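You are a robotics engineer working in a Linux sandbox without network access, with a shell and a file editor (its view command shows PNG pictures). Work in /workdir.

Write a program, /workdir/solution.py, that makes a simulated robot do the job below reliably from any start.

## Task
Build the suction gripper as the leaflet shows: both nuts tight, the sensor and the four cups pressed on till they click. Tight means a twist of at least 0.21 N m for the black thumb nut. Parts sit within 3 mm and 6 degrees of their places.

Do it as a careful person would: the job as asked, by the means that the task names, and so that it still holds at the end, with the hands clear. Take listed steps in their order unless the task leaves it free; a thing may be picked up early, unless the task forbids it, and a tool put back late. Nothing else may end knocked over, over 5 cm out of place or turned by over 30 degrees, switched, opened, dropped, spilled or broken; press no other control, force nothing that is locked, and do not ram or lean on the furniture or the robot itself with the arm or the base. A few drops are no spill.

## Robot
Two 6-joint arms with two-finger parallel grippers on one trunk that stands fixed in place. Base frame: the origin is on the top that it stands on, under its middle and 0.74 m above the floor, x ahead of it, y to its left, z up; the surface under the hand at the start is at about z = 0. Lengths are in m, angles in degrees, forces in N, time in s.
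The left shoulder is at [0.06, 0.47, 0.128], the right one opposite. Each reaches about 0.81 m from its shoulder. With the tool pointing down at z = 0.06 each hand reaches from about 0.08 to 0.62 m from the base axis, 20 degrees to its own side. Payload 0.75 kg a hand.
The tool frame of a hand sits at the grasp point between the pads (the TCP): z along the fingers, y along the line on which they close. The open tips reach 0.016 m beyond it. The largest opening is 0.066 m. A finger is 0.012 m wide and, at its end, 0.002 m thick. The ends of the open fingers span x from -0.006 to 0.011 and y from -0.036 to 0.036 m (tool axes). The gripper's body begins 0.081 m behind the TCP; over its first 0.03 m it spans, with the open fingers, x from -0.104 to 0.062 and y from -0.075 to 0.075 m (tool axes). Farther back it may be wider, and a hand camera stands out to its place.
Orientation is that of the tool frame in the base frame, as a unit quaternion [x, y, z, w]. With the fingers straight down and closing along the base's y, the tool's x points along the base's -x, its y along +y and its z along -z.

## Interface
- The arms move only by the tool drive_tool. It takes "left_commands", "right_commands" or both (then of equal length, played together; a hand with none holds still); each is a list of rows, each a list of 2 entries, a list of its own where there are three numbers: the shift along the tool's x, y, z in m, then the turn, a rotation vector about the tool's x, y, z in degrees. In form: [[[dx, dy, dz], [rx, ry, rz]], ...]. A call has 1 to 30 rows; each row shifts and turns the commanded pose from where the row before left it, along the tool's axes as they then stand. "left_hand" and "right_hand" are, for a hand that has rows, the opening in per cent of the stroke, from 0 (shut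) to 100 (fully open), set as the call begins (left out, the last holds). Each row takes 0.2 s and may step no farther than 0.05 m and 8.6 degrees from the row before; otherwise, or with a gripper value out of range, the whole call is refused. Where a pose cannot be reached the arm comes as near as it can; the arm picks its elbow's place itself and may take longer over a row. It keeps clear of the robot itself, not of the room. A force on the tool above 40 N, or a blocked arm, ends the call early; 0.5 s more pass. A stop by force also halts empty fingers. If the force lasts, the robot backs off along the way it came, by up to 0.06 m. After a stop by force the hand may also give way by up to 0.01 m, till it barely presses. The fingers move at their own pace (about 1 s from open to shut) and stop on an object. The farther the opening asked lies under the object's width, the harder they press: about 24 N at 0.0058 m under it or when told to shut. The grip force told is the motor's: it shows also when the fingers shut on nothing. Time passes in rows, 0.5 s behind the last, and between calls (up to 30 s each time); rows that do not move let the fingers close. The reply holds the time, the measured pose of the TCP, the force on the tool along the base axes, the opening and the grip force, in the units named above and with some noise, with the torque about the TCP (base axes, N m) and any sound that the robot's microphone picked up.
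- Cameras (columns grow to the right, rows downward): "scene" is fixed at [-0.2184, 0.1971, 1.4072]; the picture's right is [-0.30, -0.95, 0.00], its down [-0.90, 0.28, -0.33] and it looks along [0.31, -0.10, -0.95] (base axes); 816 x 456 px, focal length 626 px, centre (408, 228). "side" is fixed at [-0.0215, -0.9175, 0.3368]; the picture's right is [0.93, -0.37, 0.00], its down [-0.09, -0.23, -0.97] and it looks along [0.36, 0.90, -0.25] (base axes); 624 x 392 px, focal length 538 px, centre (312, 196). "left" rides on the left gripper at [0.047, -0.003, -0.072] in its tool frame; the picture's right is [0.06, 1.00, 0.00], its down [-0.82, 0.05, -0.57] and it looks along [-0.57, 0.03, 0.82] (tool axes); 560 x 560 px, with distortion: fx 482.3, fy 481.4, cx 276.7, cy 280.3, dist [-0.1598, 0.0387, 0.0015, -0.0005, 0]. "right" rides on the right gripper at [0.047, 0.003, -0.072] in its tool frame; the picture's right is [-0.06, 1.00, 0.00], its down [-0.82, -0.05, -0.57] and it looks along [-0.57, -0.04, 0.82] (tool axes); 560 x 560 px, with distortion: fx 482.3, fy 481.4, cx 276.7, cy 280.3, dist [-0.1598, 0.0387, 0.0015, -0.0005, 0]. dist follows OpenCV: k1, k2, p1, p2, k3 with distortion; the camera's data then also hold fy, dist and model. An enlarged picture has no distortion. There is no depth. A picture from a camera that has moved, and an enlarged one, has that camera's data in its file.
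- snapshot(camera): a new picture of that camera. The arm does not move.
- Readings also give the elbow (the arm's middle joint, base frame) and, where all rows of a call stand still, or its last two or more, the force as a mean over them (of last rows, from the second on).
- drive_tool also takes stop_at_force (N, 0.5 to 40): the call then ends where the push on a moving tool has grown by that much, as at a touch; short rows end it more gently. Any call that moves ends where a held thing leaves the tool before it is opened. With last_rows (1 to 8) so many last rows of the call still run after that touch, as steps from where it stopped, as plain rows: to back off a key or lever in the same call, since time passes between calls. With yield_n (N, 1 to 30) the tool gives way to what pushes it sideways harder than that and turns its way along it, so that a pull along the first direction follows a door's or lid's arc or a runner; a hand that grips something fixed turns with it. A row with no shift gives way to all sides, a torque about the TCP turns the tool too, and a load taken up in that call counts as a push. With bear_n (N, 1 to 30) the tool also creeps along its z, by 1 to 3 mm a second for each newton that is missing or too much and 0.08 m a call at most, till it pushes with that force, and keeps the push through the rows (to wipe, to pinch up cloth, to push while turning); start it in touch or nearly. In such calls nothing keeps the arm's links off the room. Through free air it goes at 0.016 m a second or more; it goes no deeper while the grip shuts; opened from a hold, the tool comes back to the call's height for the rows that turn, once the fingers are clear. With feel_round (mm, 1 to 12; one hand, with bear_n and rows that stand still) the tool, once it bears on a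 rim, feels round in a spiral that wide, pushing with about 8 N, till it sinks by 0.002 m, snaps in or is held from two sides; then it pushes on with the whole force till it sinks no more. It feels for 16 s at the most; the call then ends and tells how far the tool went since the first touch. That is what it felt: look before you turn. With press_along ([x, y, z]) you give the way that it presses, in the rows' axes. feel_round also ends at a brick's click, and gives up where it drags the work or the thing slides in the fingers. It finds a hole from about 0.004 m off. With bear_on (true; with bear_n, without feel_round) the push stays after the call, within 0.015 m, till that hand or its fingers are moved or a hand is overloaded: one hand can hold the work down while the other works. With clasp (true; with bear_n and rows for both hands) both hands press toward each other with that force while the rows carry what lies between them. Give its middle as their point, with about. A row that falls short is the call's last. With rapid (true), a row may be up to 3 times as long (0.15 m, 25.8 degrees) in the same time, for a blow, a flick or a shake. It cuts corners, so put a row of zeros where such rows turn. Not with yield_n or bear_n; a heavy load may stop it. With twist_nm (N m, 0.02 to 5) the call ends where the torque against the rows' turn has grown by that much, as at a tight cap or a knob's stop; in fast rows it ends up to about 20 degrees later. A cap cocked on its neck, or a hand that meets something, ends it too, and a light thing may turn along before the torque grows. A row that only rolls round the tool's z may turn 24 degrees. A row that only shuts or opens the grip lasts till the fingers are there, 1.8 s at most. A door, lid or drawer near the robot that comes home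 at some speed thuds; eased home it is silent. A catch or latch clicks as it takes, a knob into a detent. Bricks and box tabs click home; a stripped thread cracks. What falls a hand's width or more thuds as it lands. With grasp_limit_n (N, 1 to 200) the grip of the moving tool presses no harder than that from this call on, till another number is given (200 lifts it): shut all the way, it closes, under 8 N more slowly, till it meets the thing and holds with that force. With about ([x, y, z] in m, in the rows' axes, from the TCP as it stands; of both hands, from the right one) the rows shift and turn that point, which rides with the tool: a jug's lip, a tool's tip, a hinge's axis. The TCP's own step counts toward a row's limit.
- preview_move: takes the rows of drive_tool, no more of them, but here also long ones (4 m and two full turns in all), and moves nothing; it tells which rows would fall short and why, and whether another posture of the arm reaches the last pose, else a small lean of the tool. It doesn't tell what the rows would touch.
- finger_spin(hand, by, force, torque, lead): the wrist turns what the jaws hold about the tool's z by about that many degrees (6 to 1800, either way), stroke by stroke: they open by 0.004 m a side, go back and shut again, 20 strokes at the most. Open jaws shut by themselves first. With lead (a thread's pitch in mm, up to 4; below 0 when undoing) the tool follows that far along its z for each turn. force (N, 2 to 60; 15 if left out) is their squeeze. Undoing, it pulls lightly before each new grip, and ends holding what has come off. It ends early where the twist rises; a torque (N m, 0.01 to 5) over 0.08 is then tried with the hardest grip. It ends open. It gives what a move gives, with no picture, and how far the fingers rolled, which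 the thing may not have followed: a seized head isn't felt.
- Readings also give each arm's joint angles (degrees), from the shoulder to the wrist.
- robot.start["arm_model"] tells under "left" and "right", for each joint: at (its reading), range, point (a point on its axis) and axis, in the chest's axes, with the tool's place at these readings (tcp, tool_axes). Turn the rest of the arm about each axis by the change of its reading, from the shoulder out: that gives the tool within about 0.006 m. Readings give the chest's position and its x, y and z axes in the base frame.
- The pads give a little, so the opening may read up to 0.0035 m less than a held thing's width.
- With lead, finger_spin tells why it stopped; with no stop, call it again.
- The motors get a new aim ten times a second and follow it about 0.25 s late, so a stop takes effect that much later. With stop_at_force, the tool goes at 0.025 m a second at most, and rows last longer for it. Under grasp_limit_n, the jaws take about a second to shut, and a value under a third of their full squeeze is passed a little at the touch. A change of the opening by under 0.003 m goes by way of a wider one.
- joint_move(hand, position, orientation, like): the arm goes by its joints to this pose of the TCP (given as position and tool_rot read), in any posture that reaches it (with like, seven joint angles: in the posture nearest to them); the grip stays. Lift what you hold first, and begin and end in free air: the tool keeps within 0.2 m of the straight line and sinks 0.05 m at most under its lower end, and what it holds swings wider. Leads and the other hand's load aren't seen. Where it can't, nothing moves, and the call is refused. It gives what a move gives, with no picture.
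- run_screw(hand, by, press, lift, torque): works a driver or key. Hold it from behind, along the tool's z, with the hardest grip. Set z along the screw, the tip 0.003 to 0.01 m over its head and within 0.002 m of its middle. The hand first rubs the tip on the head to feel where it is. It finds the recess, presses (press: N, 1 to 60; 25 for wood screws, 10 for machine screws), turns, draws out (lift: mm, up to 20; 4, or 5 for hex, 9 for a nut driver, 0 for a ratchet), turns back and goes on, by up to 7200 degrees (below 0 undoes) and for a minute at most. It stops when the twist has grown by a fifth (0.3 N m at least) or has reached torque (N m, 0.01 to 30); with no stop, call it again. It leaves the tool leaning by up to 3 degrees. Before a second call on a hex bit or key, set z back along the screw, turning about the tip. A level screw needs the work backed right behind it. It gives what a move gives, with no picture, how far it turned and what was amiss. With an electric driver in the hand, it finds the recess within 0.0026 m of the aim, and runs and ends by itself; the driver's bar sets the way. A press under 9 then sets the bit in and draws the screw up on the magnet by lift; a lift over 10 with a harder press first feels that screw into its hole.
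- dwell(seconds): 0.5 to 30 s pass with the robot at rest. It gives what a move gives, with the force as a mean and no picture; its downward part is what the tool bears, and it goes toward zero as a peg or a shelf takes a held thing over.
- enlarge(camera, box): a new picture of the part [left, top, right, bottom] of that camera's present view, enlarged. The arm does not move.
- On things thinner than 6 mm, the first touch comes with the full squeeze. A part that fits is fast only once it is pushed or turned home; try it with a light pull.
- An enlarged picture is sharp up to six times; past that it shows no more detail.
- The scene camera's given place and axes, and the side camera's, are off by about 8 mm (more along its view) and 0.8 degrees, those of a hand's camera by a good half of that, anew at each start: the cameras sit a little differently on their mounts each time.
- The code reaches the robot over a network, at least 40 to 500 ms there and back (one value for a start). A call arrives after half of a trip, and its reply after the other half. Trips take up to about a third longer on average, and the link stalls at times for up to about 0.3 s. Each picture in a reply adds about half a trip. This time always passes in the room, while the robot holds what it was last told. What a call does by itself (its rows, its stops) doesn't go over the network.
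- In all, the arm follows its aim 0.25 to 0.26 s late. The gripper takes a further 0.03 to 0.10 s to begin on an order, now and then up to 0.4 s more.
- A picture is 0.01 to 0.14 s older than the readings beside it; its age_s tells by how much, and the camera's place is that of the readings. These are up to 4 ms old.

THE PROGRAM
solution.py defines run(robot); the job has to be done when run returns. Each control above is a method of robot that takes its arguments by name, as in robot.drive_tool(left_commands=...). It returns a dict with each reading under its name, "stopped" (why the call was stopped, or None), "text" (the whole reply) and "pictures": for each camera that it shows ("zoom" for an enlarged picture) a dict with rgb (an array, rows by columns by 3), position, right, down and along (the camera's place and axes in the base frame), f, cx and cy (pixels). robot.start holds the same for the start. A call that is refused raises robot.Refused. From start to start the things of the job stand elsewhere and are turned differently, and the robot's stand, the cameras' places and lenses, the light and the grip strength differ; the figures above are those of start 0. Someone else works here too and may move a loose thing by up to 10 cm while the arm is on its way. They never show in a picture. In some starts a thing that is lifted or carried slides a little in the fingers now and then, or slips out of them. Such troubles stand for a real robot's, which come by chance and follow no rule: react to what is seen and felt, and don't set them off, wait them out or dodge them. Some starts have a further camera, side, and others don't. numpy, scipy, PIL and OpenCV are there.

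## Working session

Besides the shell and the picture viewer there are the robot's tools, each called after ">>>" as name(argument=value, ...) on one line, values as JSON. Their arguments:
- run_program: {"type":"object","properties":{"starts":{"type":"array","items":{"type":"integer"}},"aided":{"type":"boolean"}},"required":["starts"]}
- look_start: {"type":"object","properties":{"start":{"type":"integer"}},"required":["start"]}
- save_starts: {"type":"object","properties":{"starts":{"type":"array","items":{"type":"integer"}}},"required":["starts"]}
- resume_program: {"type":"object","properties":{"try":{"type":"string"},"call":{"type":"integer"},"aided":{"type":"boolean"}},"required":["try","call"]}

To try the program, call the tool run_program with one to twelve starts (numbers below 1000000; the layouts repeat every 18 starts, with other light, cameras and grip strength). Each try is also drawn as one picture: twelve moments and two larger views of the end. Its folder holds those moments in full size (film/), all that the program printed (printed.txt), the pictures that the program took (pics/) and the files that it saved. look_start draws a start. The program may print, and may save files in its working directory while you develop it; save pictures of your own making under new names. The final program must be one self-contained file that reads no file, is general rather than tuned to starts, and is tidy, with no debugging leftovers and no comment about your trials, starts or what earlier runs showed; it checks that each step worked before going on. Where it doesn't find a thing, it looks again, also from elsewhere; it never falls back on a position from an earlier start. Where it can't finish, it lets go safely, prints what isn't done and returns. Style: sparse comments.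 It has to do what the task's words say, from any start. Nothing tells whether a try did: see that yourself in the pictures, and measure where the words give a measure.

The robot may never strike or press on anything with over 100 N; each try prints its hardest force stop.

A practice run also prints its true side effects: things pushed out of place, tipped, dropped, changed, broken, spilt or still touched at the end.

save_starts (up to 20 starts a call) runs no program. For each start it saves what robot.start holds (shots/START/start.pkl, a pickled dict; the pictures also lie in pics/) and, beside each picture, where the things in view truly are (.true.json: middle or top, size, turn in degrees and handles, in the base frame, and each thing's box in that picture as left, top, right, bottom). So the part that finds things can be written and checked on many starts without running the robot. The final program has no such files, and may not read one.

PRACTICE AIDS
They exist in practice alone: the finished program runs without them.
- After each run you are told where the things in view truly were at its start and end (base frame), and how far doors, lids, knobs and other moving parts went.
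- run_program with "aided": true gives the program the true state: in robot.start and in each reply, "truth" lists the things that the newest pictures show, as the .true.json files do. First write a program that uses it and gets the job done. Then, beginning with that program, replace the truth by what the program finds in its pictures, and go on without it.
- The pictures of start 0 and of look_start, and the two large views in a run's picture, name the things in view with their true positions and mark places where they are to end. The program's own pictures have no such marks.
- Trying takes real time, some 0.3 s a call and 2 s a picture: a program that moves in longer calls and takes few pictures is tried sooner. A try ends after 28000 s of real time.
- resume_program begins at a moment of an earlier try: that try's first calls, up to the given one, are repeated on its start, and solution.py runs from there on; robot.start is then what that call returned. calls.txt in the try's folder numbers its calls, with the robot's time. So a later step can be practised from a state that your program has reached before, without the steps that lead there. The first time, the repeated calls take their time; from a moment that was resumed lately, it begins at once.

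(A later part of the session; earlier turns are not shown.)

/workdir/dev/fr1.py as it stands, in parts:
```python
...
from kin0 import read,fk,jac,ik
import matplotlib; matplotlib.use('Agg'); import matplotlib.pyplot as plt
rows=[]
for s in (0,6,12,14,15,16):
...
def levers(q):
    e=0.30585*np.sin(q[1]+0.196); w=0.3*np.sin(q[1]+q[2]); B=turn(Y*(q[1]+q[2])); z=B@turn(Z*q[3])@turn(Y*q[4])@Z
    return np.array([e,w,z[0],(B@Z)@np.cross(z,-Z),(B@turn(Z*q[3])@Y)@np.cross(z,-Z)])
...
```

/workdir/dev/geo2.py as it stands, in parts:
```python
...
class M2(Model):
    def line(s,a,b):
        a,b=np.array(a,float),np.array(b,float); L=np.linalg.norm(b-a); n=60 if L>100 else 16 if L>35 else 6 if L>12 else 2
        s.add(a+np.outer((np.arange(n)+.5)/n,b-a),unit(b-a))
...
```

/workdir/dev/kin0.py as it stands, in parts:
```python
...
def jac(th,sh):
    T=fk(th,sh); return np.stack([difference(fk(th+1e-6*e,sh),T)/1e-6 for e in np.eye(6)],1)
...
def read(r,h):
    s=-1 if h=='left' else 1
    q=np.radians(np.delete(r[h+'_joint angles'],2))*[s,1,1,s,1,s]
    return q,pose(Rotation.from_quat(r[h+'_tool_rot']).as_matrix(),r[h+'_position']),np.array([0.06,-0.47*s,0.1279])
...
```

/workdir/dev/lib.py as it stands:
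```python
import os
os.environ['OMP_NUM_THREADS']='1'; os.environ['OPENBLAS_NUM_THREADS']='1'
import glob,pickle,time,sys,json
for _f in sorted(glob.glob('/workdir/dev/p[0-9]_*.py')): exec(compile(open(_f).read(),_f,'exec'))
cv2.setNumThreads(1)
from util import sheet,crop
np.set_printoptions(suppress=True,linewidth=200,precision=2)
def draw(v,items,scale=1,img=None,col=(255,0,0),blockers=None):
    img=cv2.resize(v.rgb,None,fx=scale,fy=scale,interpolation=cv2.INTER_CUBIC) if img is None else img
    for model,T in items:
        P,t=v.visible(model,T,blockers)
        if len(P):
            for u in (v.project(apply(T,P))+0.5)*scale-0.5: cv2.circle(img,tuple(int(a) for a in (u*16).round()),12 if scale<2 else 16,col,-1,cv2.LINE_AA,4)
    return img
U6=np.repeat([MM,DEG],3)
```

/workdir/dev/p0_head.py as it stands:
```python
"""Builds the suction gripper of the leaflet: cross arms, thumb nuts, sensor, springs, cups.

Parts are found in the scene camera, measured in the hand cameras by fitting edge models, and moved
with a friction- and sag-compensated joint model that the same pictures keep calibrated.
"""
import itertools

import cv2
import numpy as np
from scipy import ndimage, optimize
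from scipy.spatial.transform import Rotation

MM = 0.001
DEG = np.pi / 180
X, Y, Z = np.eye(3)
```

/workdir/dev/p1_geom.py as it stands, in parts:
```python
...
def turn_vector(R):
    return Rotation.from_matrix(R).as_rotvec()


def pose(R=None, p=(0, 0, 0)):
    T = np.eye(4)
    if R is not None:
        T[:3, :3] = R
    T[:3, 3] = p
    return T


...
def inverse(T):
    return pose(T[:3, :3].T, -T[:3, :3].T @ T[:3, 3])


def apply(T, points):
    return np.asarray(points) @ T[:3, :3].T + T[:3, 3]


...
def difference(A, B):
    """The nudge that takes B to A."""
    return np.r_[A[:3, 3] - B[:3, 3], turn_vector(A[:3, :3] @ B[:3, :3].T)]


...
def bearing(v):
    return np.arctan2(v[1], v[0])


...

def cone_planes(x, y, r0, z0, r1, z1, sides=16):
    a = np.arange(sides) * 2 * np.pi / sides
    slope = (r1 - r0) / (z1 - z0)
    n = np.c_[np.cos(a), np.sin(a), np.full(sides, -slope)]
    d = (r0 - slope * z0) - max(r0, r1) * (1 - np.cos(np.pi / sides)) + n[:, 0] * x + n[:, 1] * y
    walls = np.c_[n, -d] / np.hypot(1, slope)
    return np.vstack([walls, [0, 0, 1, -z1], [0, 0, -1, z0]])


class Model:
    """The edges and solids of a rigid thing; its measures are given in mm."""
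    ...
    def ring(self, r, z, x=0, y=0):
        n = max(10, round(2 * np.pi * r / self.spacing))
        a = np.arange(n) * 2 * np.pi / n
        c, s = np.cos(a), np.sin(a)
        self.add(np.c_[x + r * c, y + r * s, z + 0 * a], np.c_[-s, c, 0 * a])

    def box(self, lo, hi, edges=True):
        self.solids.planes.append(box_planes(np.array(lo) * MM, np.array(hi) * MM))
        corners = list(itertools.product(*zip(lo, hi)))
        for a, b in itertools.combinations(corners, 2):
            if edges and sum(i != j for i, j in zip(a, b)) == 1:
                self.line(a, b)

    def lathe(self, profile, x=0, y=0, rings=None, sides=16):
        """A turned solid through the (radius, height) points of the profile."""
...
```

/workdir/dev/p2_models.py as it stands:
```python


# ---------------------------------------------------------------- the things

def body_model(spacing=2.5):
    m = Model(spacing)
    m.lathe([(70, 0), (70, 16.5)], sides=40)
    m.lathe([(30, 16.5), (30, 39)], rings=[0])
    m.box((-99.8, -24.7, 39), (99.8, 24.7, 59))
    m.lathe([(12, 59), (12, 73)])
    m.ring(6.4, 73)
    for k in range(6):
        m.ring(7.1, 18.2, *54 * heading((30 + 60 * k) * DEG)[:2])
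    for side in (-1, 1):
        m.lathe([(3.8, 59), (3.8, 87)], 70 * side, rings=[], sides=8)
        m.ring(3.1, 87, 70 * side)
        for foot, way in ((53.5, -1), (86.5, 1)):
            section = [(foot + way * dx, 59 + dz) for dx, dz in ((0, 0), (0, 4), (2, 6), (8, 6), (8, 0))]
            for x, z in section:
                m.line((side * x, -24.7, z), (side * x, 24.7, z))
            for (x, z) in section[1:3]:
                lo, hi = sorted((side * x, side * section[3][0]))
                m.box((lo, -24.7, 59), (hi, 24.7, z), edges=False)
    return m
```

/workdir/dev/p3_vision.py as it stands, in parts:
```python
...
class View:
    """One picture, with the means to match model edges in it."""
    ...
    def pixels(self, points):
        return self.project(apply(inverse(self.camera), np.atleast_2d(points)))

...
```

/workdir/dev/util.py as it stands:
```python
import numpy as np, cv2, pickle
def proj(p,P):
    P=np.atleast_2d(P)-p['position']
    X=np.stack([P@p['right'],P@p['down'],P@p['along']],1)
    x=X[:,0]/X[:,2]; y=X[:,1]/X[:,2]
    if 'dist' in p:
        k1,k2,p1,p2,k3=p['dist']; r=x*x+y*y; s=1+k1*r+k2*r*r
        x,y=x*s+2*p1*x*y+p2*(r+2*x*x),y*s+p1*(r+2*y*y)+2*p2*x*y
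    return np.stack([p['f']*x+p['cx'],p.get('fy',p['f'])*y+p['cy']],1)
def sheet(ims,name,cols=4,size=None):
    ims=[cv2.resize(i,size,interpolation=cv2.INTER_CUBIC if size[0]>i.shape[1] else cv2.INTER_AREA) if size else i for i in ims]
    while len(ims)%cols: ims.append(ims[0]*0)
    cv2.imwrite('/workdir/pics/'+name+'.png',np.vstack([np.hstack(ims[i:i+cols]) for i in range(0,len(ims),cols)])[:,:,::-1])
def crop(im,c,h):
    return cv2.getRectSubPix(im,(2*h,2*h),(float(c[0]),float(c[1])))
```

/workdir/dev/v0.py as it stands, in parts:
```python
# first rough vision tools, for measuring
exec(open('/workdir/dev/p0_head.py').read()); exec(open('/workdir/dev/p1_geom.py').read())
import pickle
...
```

View /workdir/pics/a.png

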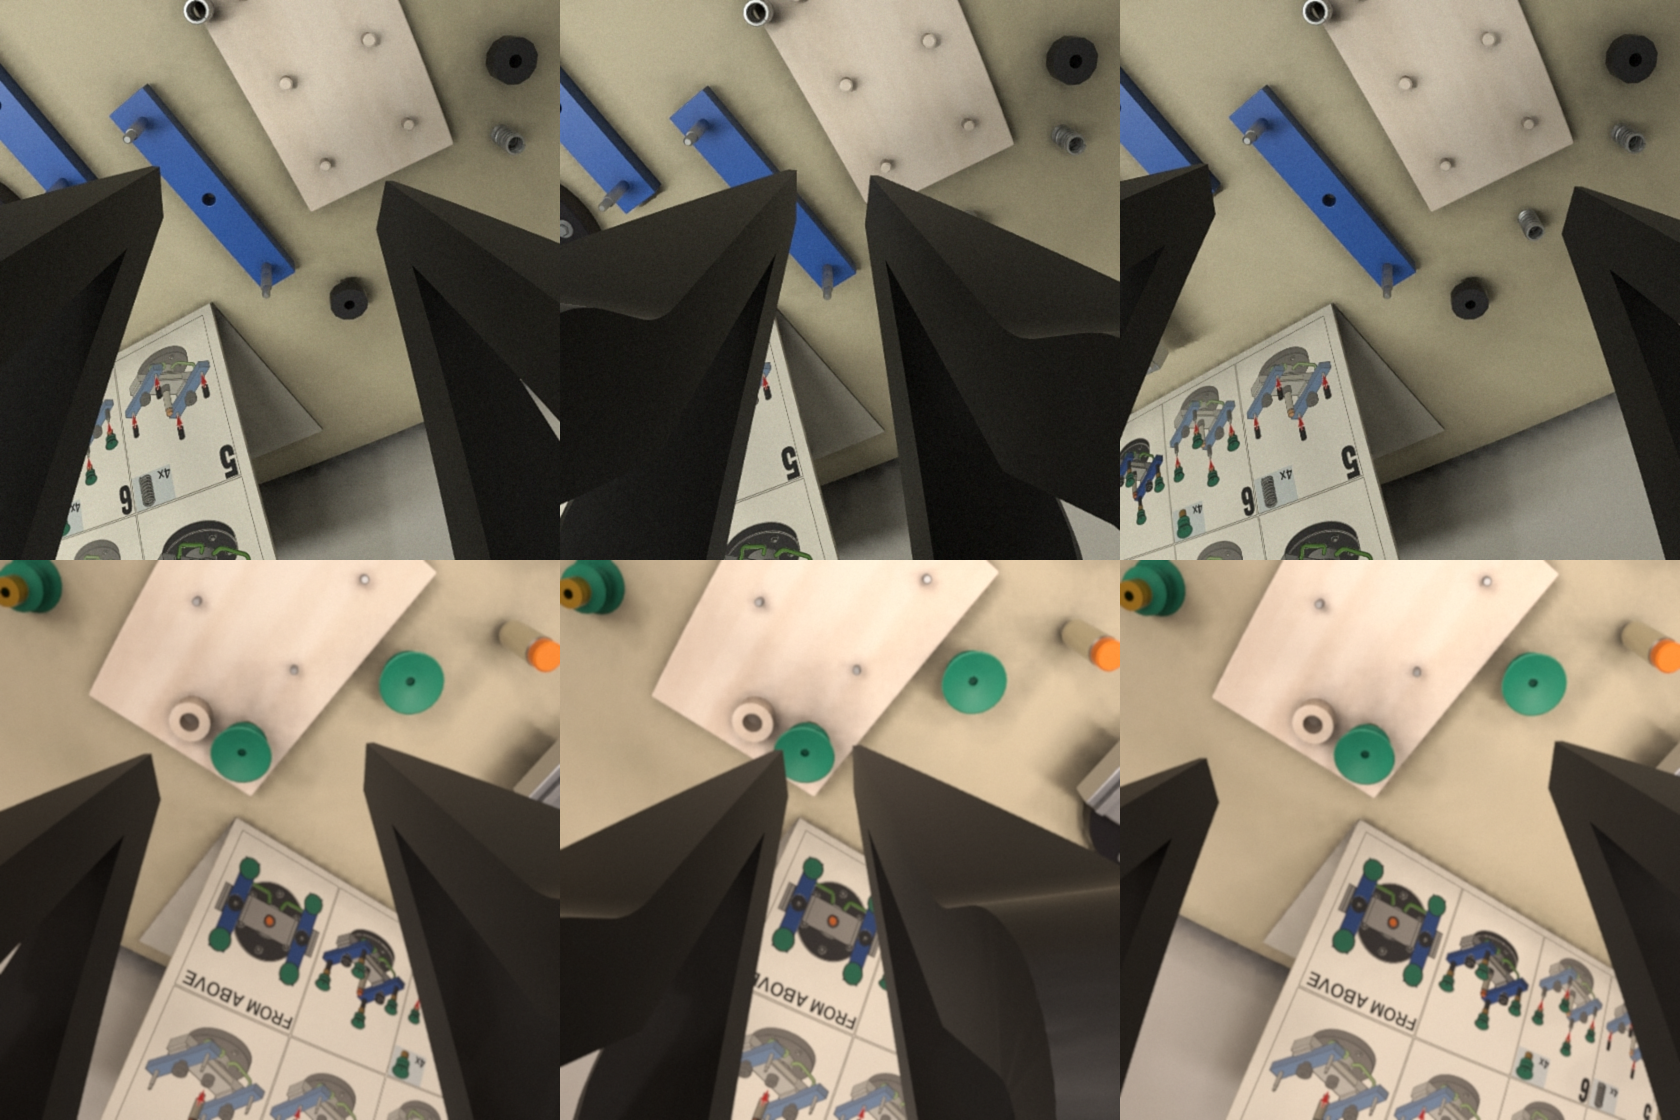

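```bash
cd /workdir/dev; cat >> util.py <<'EOF'
COL=[(220,0,0),(0,150,0),(0,0,230),(0,170,190),(190,0,190),(0,0,0),(230,140,0),(120,120,120)]
def plot(series,title='',w=260,h=220,line=False):
    im=np.full((h,w,3),255,np.uint8); xs=np.concatenate([np.ravel(s[0]) for s in series]); ys=np.concatenate([np.ravel(s[1]) for s in series])
    x0,x1,y0,y1=xs.min(),xs.max()+1e-9,ys.min(),ys.max()+1e-9
    f=lambda x,y:(int(8+(x-x0)/(x1-x0)*(w-16)),int(h-16-(y-y0)/(y1-y0)*(h-34)))
    if x0<0<x1: cv2.line(im,f(0,y0),f(0,y1),(200,200,200))
    if y0<0<y1: cv2.line(im,f(x0,0),f(x1,0),(200,200,200))
    for i,s in enumerate(series):
        pts=[f(x,y) for x,y in zip(s[0],s[1])]
        if line and len(pts)>1: cv2.polylines(im,[np.array(pts)],False,COL[i%8],1,cv2.LINE_AA)
        for p in pts: cv2.circle(im,p,1 if line else 2,COL[i%8],-1)
    cv2.putText(im,f'{title} y[{y0:.2f},{y1:.2f}]',(2,12),0,0.4,(0,0,0),1,cv2.LINE_AA); cv2.putText(im,f'x[{x0:.2f},{x1:.2f}]',(2,h-3),0,0.4,(0,0,0),1,cv2.LINE_AA); cv2.rectangle(im,(0,0),(w-1,h-1),(0,0,0))
    return im
EOF
sed -i 's/from util import sheet,crop/from util import sheet,crop,plot/' lib.py
python3 - <<'EOF'
s=open('/workdir/dev/fr1.py').read()
s=s.replace("import matplotlib; matplotlib.use('Agg'); import matplotlib.pyplot as plt\n","")
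s=s[:s.index('fig,ax')]+'''
S=[[[] for j in range(6)] for i in range(3)]
for s in (0,6,12,14,15,16):
    R=[r for r in rows if r[0]==s]; lag=np.array([r[4] for r in R])/DEG; mv=np.array([r[5] for r in R])/DEG; tau=np.array([r[6] for r in R]); lv=np.array([levers(r[3]) for r in R])
    g=np.c_[0*lv[:,0],lv[:,0]+0.7*lv[:,1]+0.05*lv[:,2],lv[:,1]+0.08*lv[:,2],lv[:,3],lv[:,4],0*lv[:,0]]
    for j in range(6):
        big=np.abs(mv[:,j])>1
        S[0][j].append((np.arcsinh(mv[:,j]*2),lag[:,j])); S[1][j].append((tau[:,j],lag[:,j])); S[2][j].append((g[big,j],lag[big,j]))
sheet([plot(S[i][j],f'j{j+1} '+['move','tau','grav'][i]) for i in range(3) for j in range(6)],'a',6)
'''
open('/workdir/dev/fr1.py','w').write(s)
EOF
python3 fr1.py && echo ok
```

```text
ok
```

View /workdir/pics/a.png

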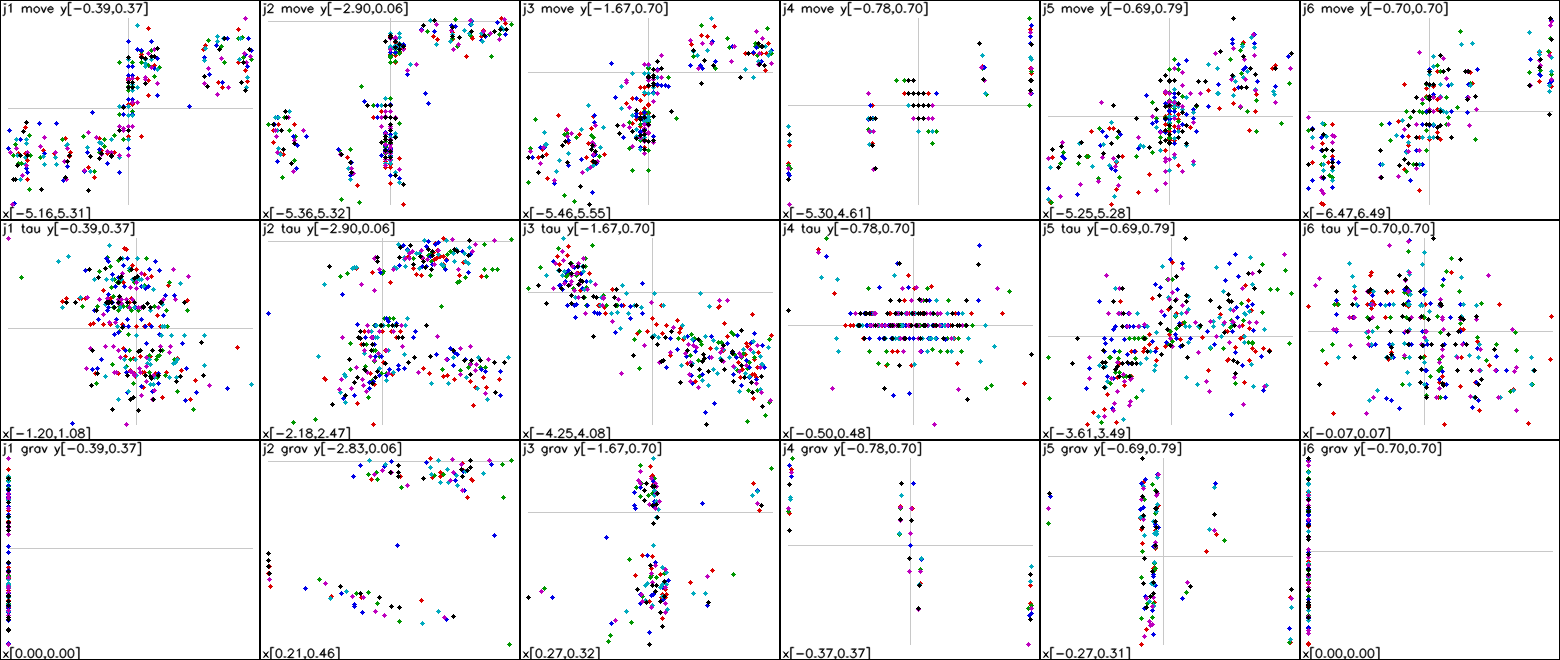

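```bash
cd /workdir/dev; cat > p4_kin.py <<'EOF'


# ---------------------------------------------------------------- kinematics

UPPER_ARM, FOREARM, HAND = 0.30585, 0.3, 0.1997
ELBOW_SET = np.arctan2(0.05955, 0.3)
JOINT_LOW = np.array([-170, -75, 24, -150, 14, -168]) * DEG
JOINT_HIGH = np.array([170, 68, 160, 150, 122, 168]) * DEG


def about_y(a):
    c, s = np.cos(a), np.sin(a)
    return np.array([[c, 0, s], [0, 1, 0], [-s, 0, c]])


def about_z(a):
    c, s = np.cos(a), np.sin(a)
    return np.array([[c, -s, 0], [s, c, 0], [0, 0, 1]])


def links(q, shoulder):
    """Poses of the upper arm, the forearm and the tool."""
    upper = about_z(q[0]) @ about_y(q[1])
    fore = upper @ about_y(q[2])
    elbow = shoulder + UPPER_ARM * upper @ (np.sin(ELBOW_SET), 0, np.cos(ELBOW_SET))
    tool = fore @ about_z(q[3]) @ about_y(q[4]) @ about_z(q[5])
    return pose(upper, shoulder), pose(fore, elbow), pose(tool, elbow + FOREARM * fore[:, 2] + HAND * tool[:, 2])


def forward(q, shoulder):
    return links(q, shoulder)[2]


def backward(T, shoulder):
    """Joint angles for a tool pose, elbow up and wrist bent down; nan where it is out of reach."""
    wrist = T[:3, 3] - HAND * T[:3, 2] - shoulder
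    span = np.linalg.norm(wrist)
    cosine = (span ** 2 - UPPER_ARM ** 2 - FOREARM ** 2) / (2 * UPPER_ARM * FOREARM)
    if abs(cosine) > 1:
        return np.full(6, np.nan)
    bend = np.arccos(cosine)
    lean = np.arctan2(np.hypot(*wrist[:2]), wrist[2]) - np.arctan2(FOREARM * np.sin(bend), UPPER_ARM + FOREARM * cosine)
    R = (about_z(bearing(wrist)) @ about_y(lean + bend)).T @ T[:3, :3]
    return np.array([bearing(wrist), lean - ELBOW_SET, bend + ELBOW_SET, bearing(R[:, 2]),
                     np.arccos(np.clip(R[2, 2], -1, 1)), np.arctan2(R[2, 1], -R[2, 0])])


def jacobian(q, shoulder):
    upper, fore, tool = links(q, shoulder)
    wrist = tool[:3, 3] - HAND * tool[:3, 2]
    axes = np.array([Z, upper[:3, 1], upper[:3, 1], fore[:3, 2], fore[:3, :3] @ about_z(q[3])[:, 1], tool[:3, 2]])
    pivots = np.array([shoulder, shoulder, fore[:3, 3], wrist, wrist, wrist])
    return np.vstack([np.cross(axes, tool[:3, 3] - pivots).T, axes.T])


def in_range(q):
    return bool(np.all((q > JOINT_LOW) & (q < JOINT_HIGH)))


def tool_frame(azimuth, tilt=0.0):
    """Fingers down, the camera's side away from the azimuth; a tilt swings the fingers toward it."""
    return about_z(azimuth) @ about_y(np.pi - tilt)
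EOF
cat > build.sh <<'EOF'
#!/bin/bash
# usage: build.sh [extra files...]  -> /workdir/solution.py
cd /workdir/dev; cat p[0-9]_*.py "$@" > ../solution.py; python3 -c "import ast;ast.parse(open('/workdir/solution.py').read())"
EOF
chmod +x build.sh
cat > x_fric.py <<'EOF'


import pickle
def run(robot):
    LOG=[]
    for h,s in (('left',1),('right',-1)):
        robot.joint_move(hand=h,position=[0.3,0.3*s,0.27],orientation=Rotation.from_matrix(tool_frame(-35*s*DEG)).as_quat().tolist())
    sh={'left':np.array([0.06,0.47,0.128]),'right':np.array([0.06,-0.47,0.128])}
    for P in ({'left':pose(tool_frame(-1.0,0),[0.3,0.2,0.17]),'right':pose(tool_frame(1.2,0.6),[0.33,-0.05,0.17])},{'left':pose(tool_frame(-0.5,0),[0.25,0.0,0.17]),'right':pose(tool_frame(1.2,0.0),[0.3,-0.35,0.15])}):
        qc={}
        for h in ('right','left'):
            robot.joint_move(hand=h,position=P[h][:3,3].tolist(),orientation=Rotation.from_matrix(P[h][:3,:3]).as_quat().tolist()); qc[h]=backward(P[h],sh[h])
        def step(dq,n=1,tag=''):
            k={}
            for h in sh:
                rows=[]
                for i in range(n):
                    q2=qc[h]+np.array(dq)*DEG/n; D=inverse(forward(qc[h],sh[h]))@forward(q2,sh[h]); qc[h]=q2
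                    rows.append([D[:3,3].tolist(),(turn_vector(D[:3,:3])/DEG).tolist()])
                k[h+'_commands']=rows
            r=robot.drive_tool(**k); LOG.append((tag,dict(qc),{a:b for a,b in r.items() if a not in('pictures','truth')}))
        d=np.array([1,1,-1,1,1,1.]); f=np.array([0.4,2,1.2,0.6,0.6,0.6])
        for i in range(4): step(0*d)
        step(4*d,4)
        for i in range(6): step(0*d)
        for i in range(6): step(0.15*d)
        for i in range(12): step(-d*f/8)
        for i in range(6): step(0*d)
        step(d*f/2)
        for i in range(6): step(0*d)
        for i in range(3):
            step(d*(f+0.2)); step(0*d); step(-d*(f+0.2)); step(0*d)
        for i in range(6): step(-0.5*d*[1,1,1,2,2,4],2)
    pickle.dump(LOG,open('log.pkl','wb'))
EOF
./build.sh x_fric.py; python3 -c "
from lib import *
sh=np.array([0.06,0.47,0.128]); q=np.array([-0.5,0.2,1.2,0.4,1.0,-2.0]); print(backward(forward(q,sh),sh), tool_frame(0)); 
from kin0 import jac; print(np.abs(jac(q,sh)-jacobian(q,sh)).max())"
```

```text
[-0.5  0.2  1.2  0.4  1.  -2. ] [[-1.  0.  0.]
 [ 0.  1.  0.]
 [-0.  0. -1.]]
2.5530209035729e-07
```

>>> run_program(starts=[0,12])

```text
start 0: the program ran to its end; ended at 123 s after 126 calls; force stops 0; side effects: none; picture: runs/007_start0/film.png
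truly, at the start (base frame, m): gripper body middle [0.291, 0.017, 0.044], turned -5.0 degrees; blue cross arm middle [0.229, 0.131, 0.028], turned -89.0 degrees; blue cross arm middle [0.363, 0.213, 0.028], turned -86.0 degrees; stem spring middle [0.43, 0.412, 0.014], turned 62.0 degrees; stem spring middle [0.456, 0.326, 0.014], turned -109.0 degrees; stem spring middle [0.259, 0.279, 0.026], turned 18.0 degrees; stem spring middle [0.184, 0.314, 0.014], turned 28.0 degrees; black thumb nut middle [0.491, 0.257, 0.011], turned 106.0 degrees; black thumb nut middle [0.38, 0.431, 0.011], turned -101.0 degrees; green suction cup middle [0.305, -0.306, 0.031], turned -120.0 degrees; green suction cup middle [0.234, -0.39, 0.019], turned -124.0 degrees; green suction cup middle [0.408, -0.435, 0.019], turned -173.0 degrees; green suction cup middle [0.353, -0.231, 0.031], turned -77.0 degrees; sheet sensor middle [0.379, -0.119, 0.034], turned -78.0 degrees; leaflet middle [0.541, -0.052, 0.133], turned -89.0 degrees; spring board middle [0.324, 0.327, 0.012], turned -93.0 degrees
truly, at the end (base frame, m): gripper body middle [0.291, 0.017, 0.044], turned -5.0 degrees; blue cross arm middle [0.229, 0.131, 0.028], turned -89.0 degrees; blue cross arm middle [0.363, 0.213, 0.028], turned -86.0 degrees; stem spring middle [0.43, 0.412, 0.014], turned 62.0 degrees; stem spring middle [0.456, 0.326, 0.014], turned -109.0 degrees; stem spring middle [0.259, 0.279, 0.026], turned 18.0 degrees; stem spring middle [0.184, 0.314, 0.014], turned 28.0 degrees; black thumb nut middle [0.491, 0.257, 0.011], turned 106.0 degrees; black thumb nut middle [0.38, 0.431, 0.011], turned -101.0 degrees; green suction cup middle [0.305, -0.306, 0.031], turned -120.0 degrees; green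 suction cup middle [0.234, -0.39, 0.019], turned -124.0 degrees; green suction cup middle [0.408, -0.435, 0.019], turned -173.0 degrees; green suction cup middle [0.353, -0.231, 0.031], turned -77.0 degrees; sheet sensor middle [0.379, -0.119, 0.034], turned -78.0 degrees; cup board middle [0.323, -0.295, 0.013], turned -92.0 degrees; leaflet middle [0.541, -0.052, 0.133], turned -89.0 degrees

start 12: the program ran to its end; ended at 137 s after 126 calls; force stops 0; side effects: none; picture: runs/007_start12/film.png
truly, at the start (base frame, m): gripper body middle [0.159, -0.052, 0.044], turned -107.0 degrees; blue cross arm middle [0.253, 0.157, 0.028], turned -102.0 degrees; blue cross arm middle [0.318, -0.038, 0.028], turned 159.0 degrees; stem spring middle [0.323, 0.267, 0.026], turned 58.0 degrees; stem spring middle [0.385, 0.285, 0.014], turned -97.0 degrees; stem spring middle [0.153, 0.33, 0.014], turned 155.0 degrees; stem spring middle [0.212, 0.246, 0.014], turned -167.0 degrees; black thumb nut middle [0.409, 0.394, 0.011], turned 29.0 degrees; black thumb nut middle [0.11, 0.178, 0.011], turned -177.0 degrees; green suction cup middle [0.128, -0.235, 0.019], turned 88.0 degrees; green suction cup middle [0.162, -0.322, 0.019], turned 98.0 degrees; green suction cup middle [0.369, -0.253, 0.031], turned -60.0 degrees; green suction cup middle [0.199, -0.394, 0.019], turned 54.0 degrees; sheet sensor middle [0.213, -0.223, 0.046], turned 34.0 degrees; leaflet middle [0.514, -0.025, 0.133], turned -90.0 degrees; cup board middle [0.28, -0.27, 0.013], turned -90.0 degrees
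truly, at the end (base frame, m): gripper body middle [0.159, -0.052, 0.044], turned -107.0 degrees; blue cross arm middle [0.253, 0.157, 0.028], turned -102.0 degrees; blue cross arm middle [0.318, -0.038, 0.028], turned 159.0 degrees; stem spring middle [0.323, 0.267, 0.026], turned 58.0 degrees; stem spring middle [0.385, 0.285, 0.014], turned -97.0 degrees; stem spring middle [0.153, 0.33, 0.014], turned 155.0 degrees; stem spring middle [0.212, 0.246, 0.014], turned -167.0 degrees; black thumb nut middle [0.409, 0.394, 0.011], turned 29.0 degrees; black thumb nut middle [0.11, 0.178, 0.011], turned -177.0 degrees; green suction cup middle [0.128, -0.235, 0.019], turned 88.0 degrees; green suction cup middle [0.162, -0.322, 0.019], turned 98.0 degrees; green suction cup middle [0.369, -0.253, 0.031], turned -60.0 degrees; green suction cup middle [0.199, -0.394, 0.019], turned 54.0 degrees; sheet sensor middle [0.213, -0.223, 0.046], turned 34.0 degrees; cup board middle [0.28, -0.27, 0.013], turned -90.0 degrees; leaflet middle [0.514, -0.025, 0.133], turned -90.0 degrees
```

```bash
cd /workdir/dev; cat > fr2.py <<'EOF'
from lib import *
from kin0 import read
def est(r,h):
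    q,T,sh=read(r,h); J=jacobian(q,sh); w=np.repeat([1/0.1e-3,1/(0.1*DEG)],3)
    A=np.vstack([J*w[:,None],np.eye(6)/(0.035*DEG)]); b=np.r_[difference(T,forward(q,sh))*w,np.zeros(6)]
    return q+np.linalg.lstsq(A,b,rcond=None)[0]
ims=[]
for s,h,part in((0,'left',0),(0,'left',1),(0,'right',0),(12,'right',1)):
    L=pickle.load(open(f'../runs/007_start{s}/log.pkl','rb')); n=len(L)//2; L=L[part*n:part*n+n]
    q=np.array([est(r,h) for _,_,r in L])/DEG; qc=np.array([c[h] for _,c,_ in L])/DEG; t=np.array([r['clock'] for _,_,r in L]); print(q[0].round())
    k=slice(4,n-6)
    for j in range(6): ims.append(plot([(t[k],qc[k,j]-qc[4,j]),(t[k],q[k,j]-qc[4,j])],f'j{j+1}',line=True,w=300,h=230))
sheet(ims,'a',6)
EOF
python3 fr2.py
```

```text
[-48.   2.  99.   0.  79.   9.]
[-68.  32.  56.  -0.  93. -39.]
[ 54.   8.  98.  12.  42. -21.]
[ 27. -14. 121.   0.  74. -42.]
```

View /workdir/pics/a.png

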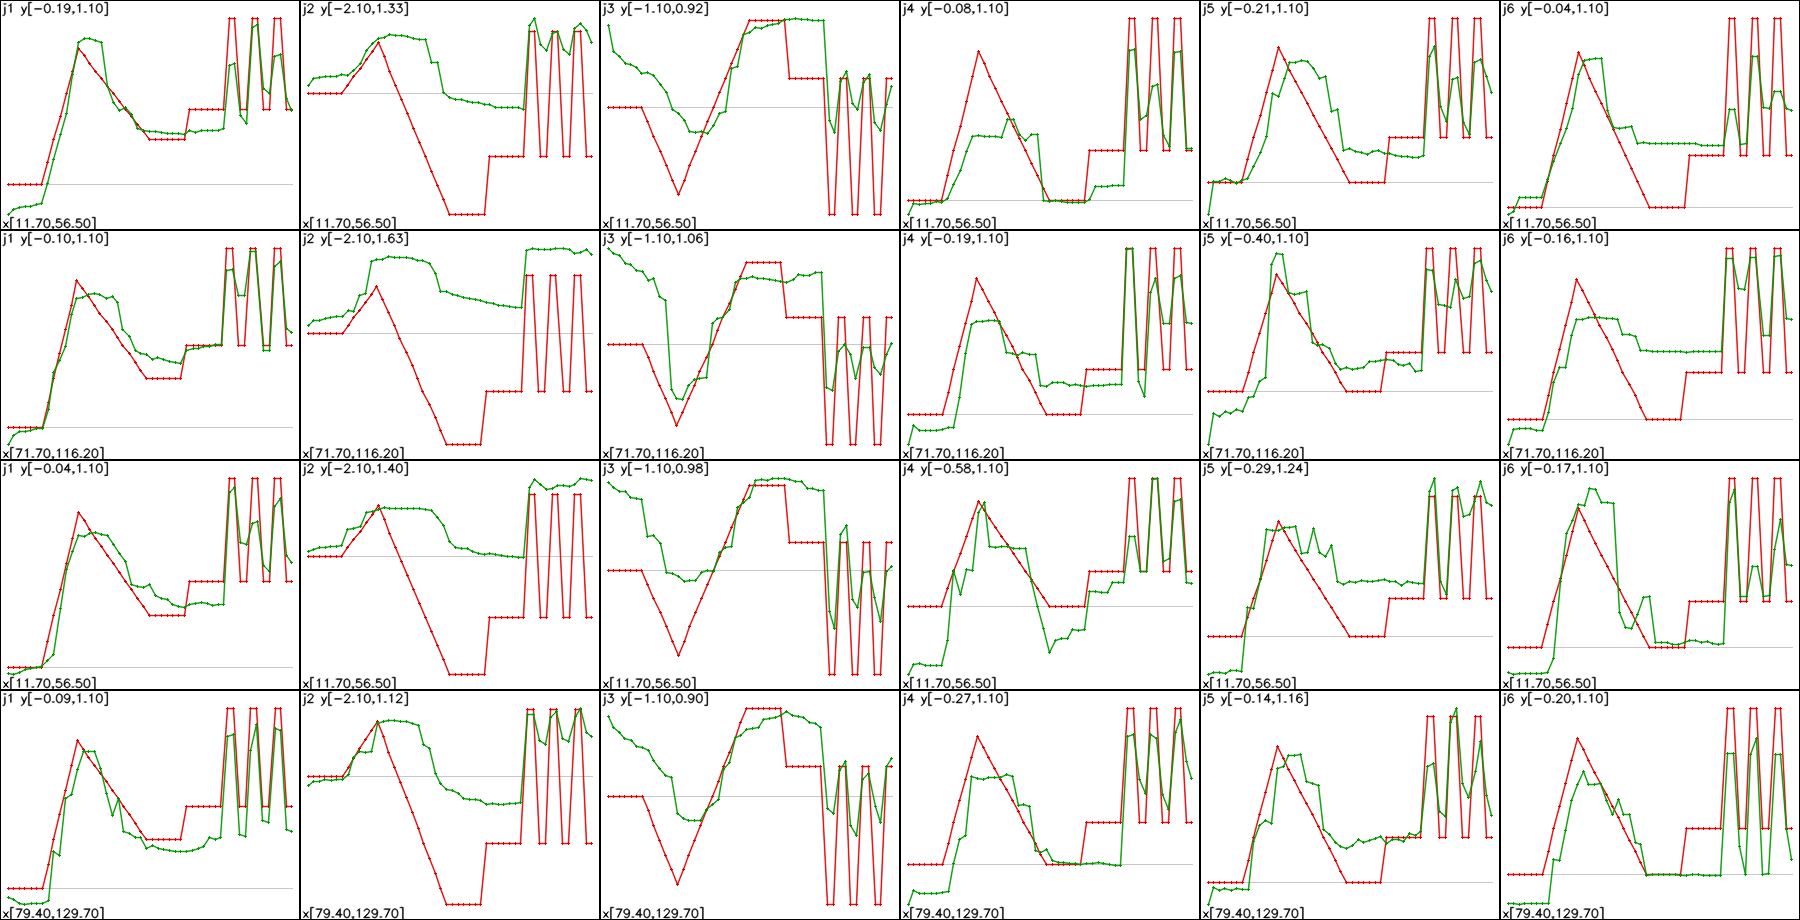

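```bash
cd /workdir/dev; cat > g1.py <<'EOF'
from lib import *
from kin0 import read
L=pickle.load(open('../runs/003_start0/log.pkl','rb')); ims=[]; last=None
for n,t,k,r in L:
    if 'right_position' in r: last=r
    if t=='grip':
        p=list(r['pictures'].values())[0]; v=View(p); q,T,sh=read(last,'right'); im=p['rgb'].copy()
        for z in range(-200,21,20):
            for a in range(-120,121,20):
                ax=X if abs(T[:3,0]@p['along'])<abs(T[:3,1]@p['along']) else Y
                u=v.pixels(apply(T,(ax*a+Z*z)*MM))[0]; cv2.circle(im,tuple(int(x) for x in u.round()),2 if (a==0 or z==0) else 1,(255,0,0) if a>=0 else (0,255,255),-1)
        ims.append(im); print(k,T[:3,3],(T[:3,:3].T@p['along']).round(2),last['right_opening'])
sheet(ims[:4],'a',2)
EOF
python3 g1.py
```

```text
{'camera': 'right'} [ 0.25 -0.15  0.33] [-0.58 -0.03  0.81] 0.066
{'camera': 'right'} [ 0.25 -0.15  0.33] [-0.57 -0.03  0.82] 0.066
{'camera': 'right'} [ 0.25 -0.15  0.33] [-0.58 -0.03  0.82] 0.066
{'camera': 'left'} [ 0.25 -0.15  0.33] [ 1.   -0.02  0.04] 0.066
```

View /workdir/pics/a.png

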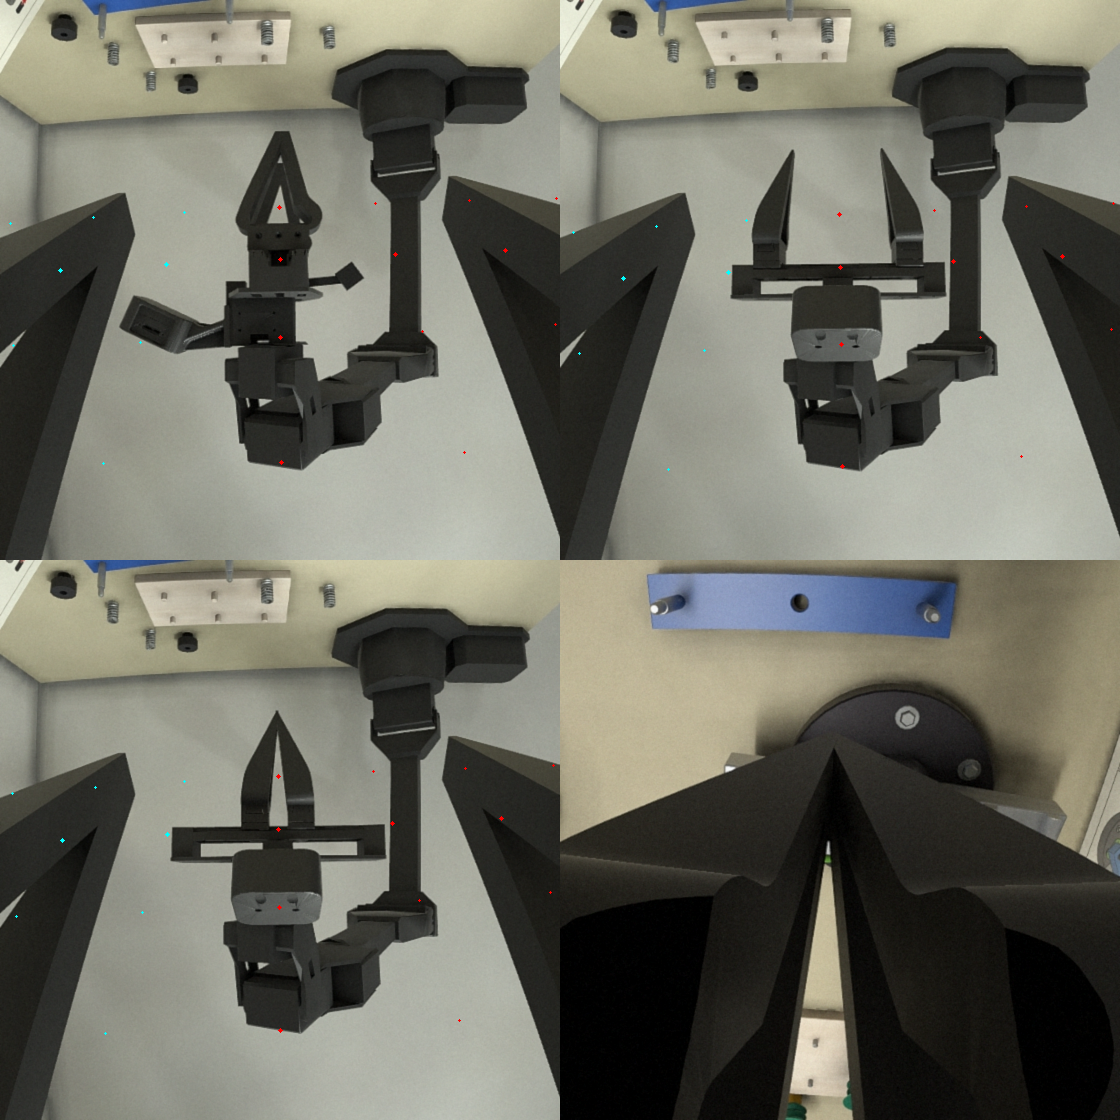

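```bash
cd /workdir/dev; python3 - <<'EOF'
s=open('p0_head.py').read().replace("from scipy import ndimage, optimize","from scipy import ndimage, optimize, spatial")
open('p0_head.py','w').write(s)
s=open('p1_geom.py').read()
s=s.replace('''def cone_planes(''','''def hull_planes(points):
    return np.unique(spatial.ConvexHull(points).equations.round(7), axis=0)


def corners(lo, hi):
    return np.array(list(itertools.product(*zip(lo, hi))), float)


def cone_planes(''')
s=s.replace('''        corners = list(itertools.product(*zip(lo, hi)))
        for a, b in itertools.combinations(corners, 2):
            if edges and sum(i != j for i, j in zip(a, b)) == 1:''','''        for a, b in itertools.combinations(corners(lo, hi), 2):
            if edges and np.sum(a != b) == 1:''')
open('p1_geom.py','w').write(s)
EOF
cat >> p2_models.py <<'EOF'


def cross_arm_model(spacing=2.0):
    m = Model(spacing)
    m.box((-85, -15, 0), (85, 15, 16))
    m.ring(4.5, 16)
    for side in (-1, 1):
        m.lathe([(4, 16), (4, 44.5), (3, 44.5), (3, 53.7), (1.8, 55)], 70 * side, rings=[0, 1, 4], sides=8)
    return m


def nut_model(spacing=1.2):
    m = Model(spacing)
    m.lathe([(8, 0), (8, 10)], rings=[0])
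    m.lathe([(14.8, 10), (14.8, 22)], sides=24)
    m.ring(4.3, 0)
    m.ring(4.3, 22)
    return m


def spring_model(spacing=1.0):
    m = Model(spacing)
    m.lathe([(7.3, 0), (7.3, 28)])
    m.ring(5.2, 0)
    m.ring(5.2, 28)
    return m


def cup_model(spacing=1.4):
    m = Model(spacing)
    m.lathe([(9, 0), (9, 12), (16, 18), (12, 22), (16, 26), (12, 30), (20, 37)], rings=[0, 1, 2, 4, 6], sides=24)
    m.ring(3.35, 0)
    return m


def sensor_model(spacing=1.5):
    m = Model(spacing)
    m.lathe([(6, 0), (6, 12), (9, 12), (9, 58), (9, 68)], rings=[0, 2, 3, 4])
    return m


FINGER_EDGES = np.array([(17.3, 21.2, -25), (9.75, 0.1, 17.2), (-0.5, -0.1, 16.55), (-19.35, 5.2, -35)])
FINGER_HULL = np.vstack([FINGER_EDGES, corners((0, 0, 16), (10, 2, 17)), corners((-21, 6, -66), (22, 26, -40)),
                         (25, 6, -40)])


def finger_points(points, opening, side):
    return (points + (0, opening / 2 / MM, 0)) * (1, side, 1)


def fingers_model(opening):
    m = Model(1.5)
    for side in (-1, 1):
        points = finger_points(FINGER_EDGES, opening, side)
        for a, b in zip(points, points[1:]):
            m.line(a, b)
    return m


def gripper_pieces(opening):
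    """Corner points, in the tool's frame, of the convex pieces of a gripper; the fingers come first."""
    pieces = [finger_points(FINGER_HULL, opening, side) for side in (-1, 1)]
    pieces += [corners((-24, -75, -92), (28, 75, -62)), corners((20, -14, -88), (60, 14, -62)),
               corners((-106, -30, -125), (-30, 30, -80)), corners((-36, -32, -225), (30, 32, -85))]
    return [piece * MM for piece in pieces]
EOF
cat > g1.py <<'EOF'
from lib import *
from kin0 import read
L=pickle.load(open('../runs/003_start0/log.pkl','rb')); ims=[]; last=None
Mr=[m for s,h,m in pickle.load(open('mounts.pkl','rb')) if s==0 and h=='right'][0]
for n,t,k,r in L:
    if 'right_position' in r: last=r
    if t=='grip' and k['camera']=='right':
        p=list(r['pictures'].values())[0]; v=View(p); q,T,sh=read(last,'left'); qr,Tr,shr=read(last,'right')
        T=forward(q+np.array([-0.1,0.2,-0.4,0.5,0.6,-0.1])*DEG,sh); v.camera=forward(qr+np.array([0.5,0.2,-0.3,-1.6,0.9,-0.6])*DEG,shr)@Mr
        im=cv2.resize(np.clip(p['rgb']*1.6,0,255).astype(np.uint8),None,fx=2,fy=2,interpolation=cv2.INTER_CUBIC)
        for P in gripper_pieces(last['left_opening']):
            u=(v.pixels(apply(T,P))*2).astype(np.int32); cv2.polylines(im,[cv2.convexHull(u)],True,(255,0,0),1)
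        ims.append(im[220:980,200:840])
sheet(ims[:2],'a',2)
EOF
python3 g1.py
```

```text
(no output)
```

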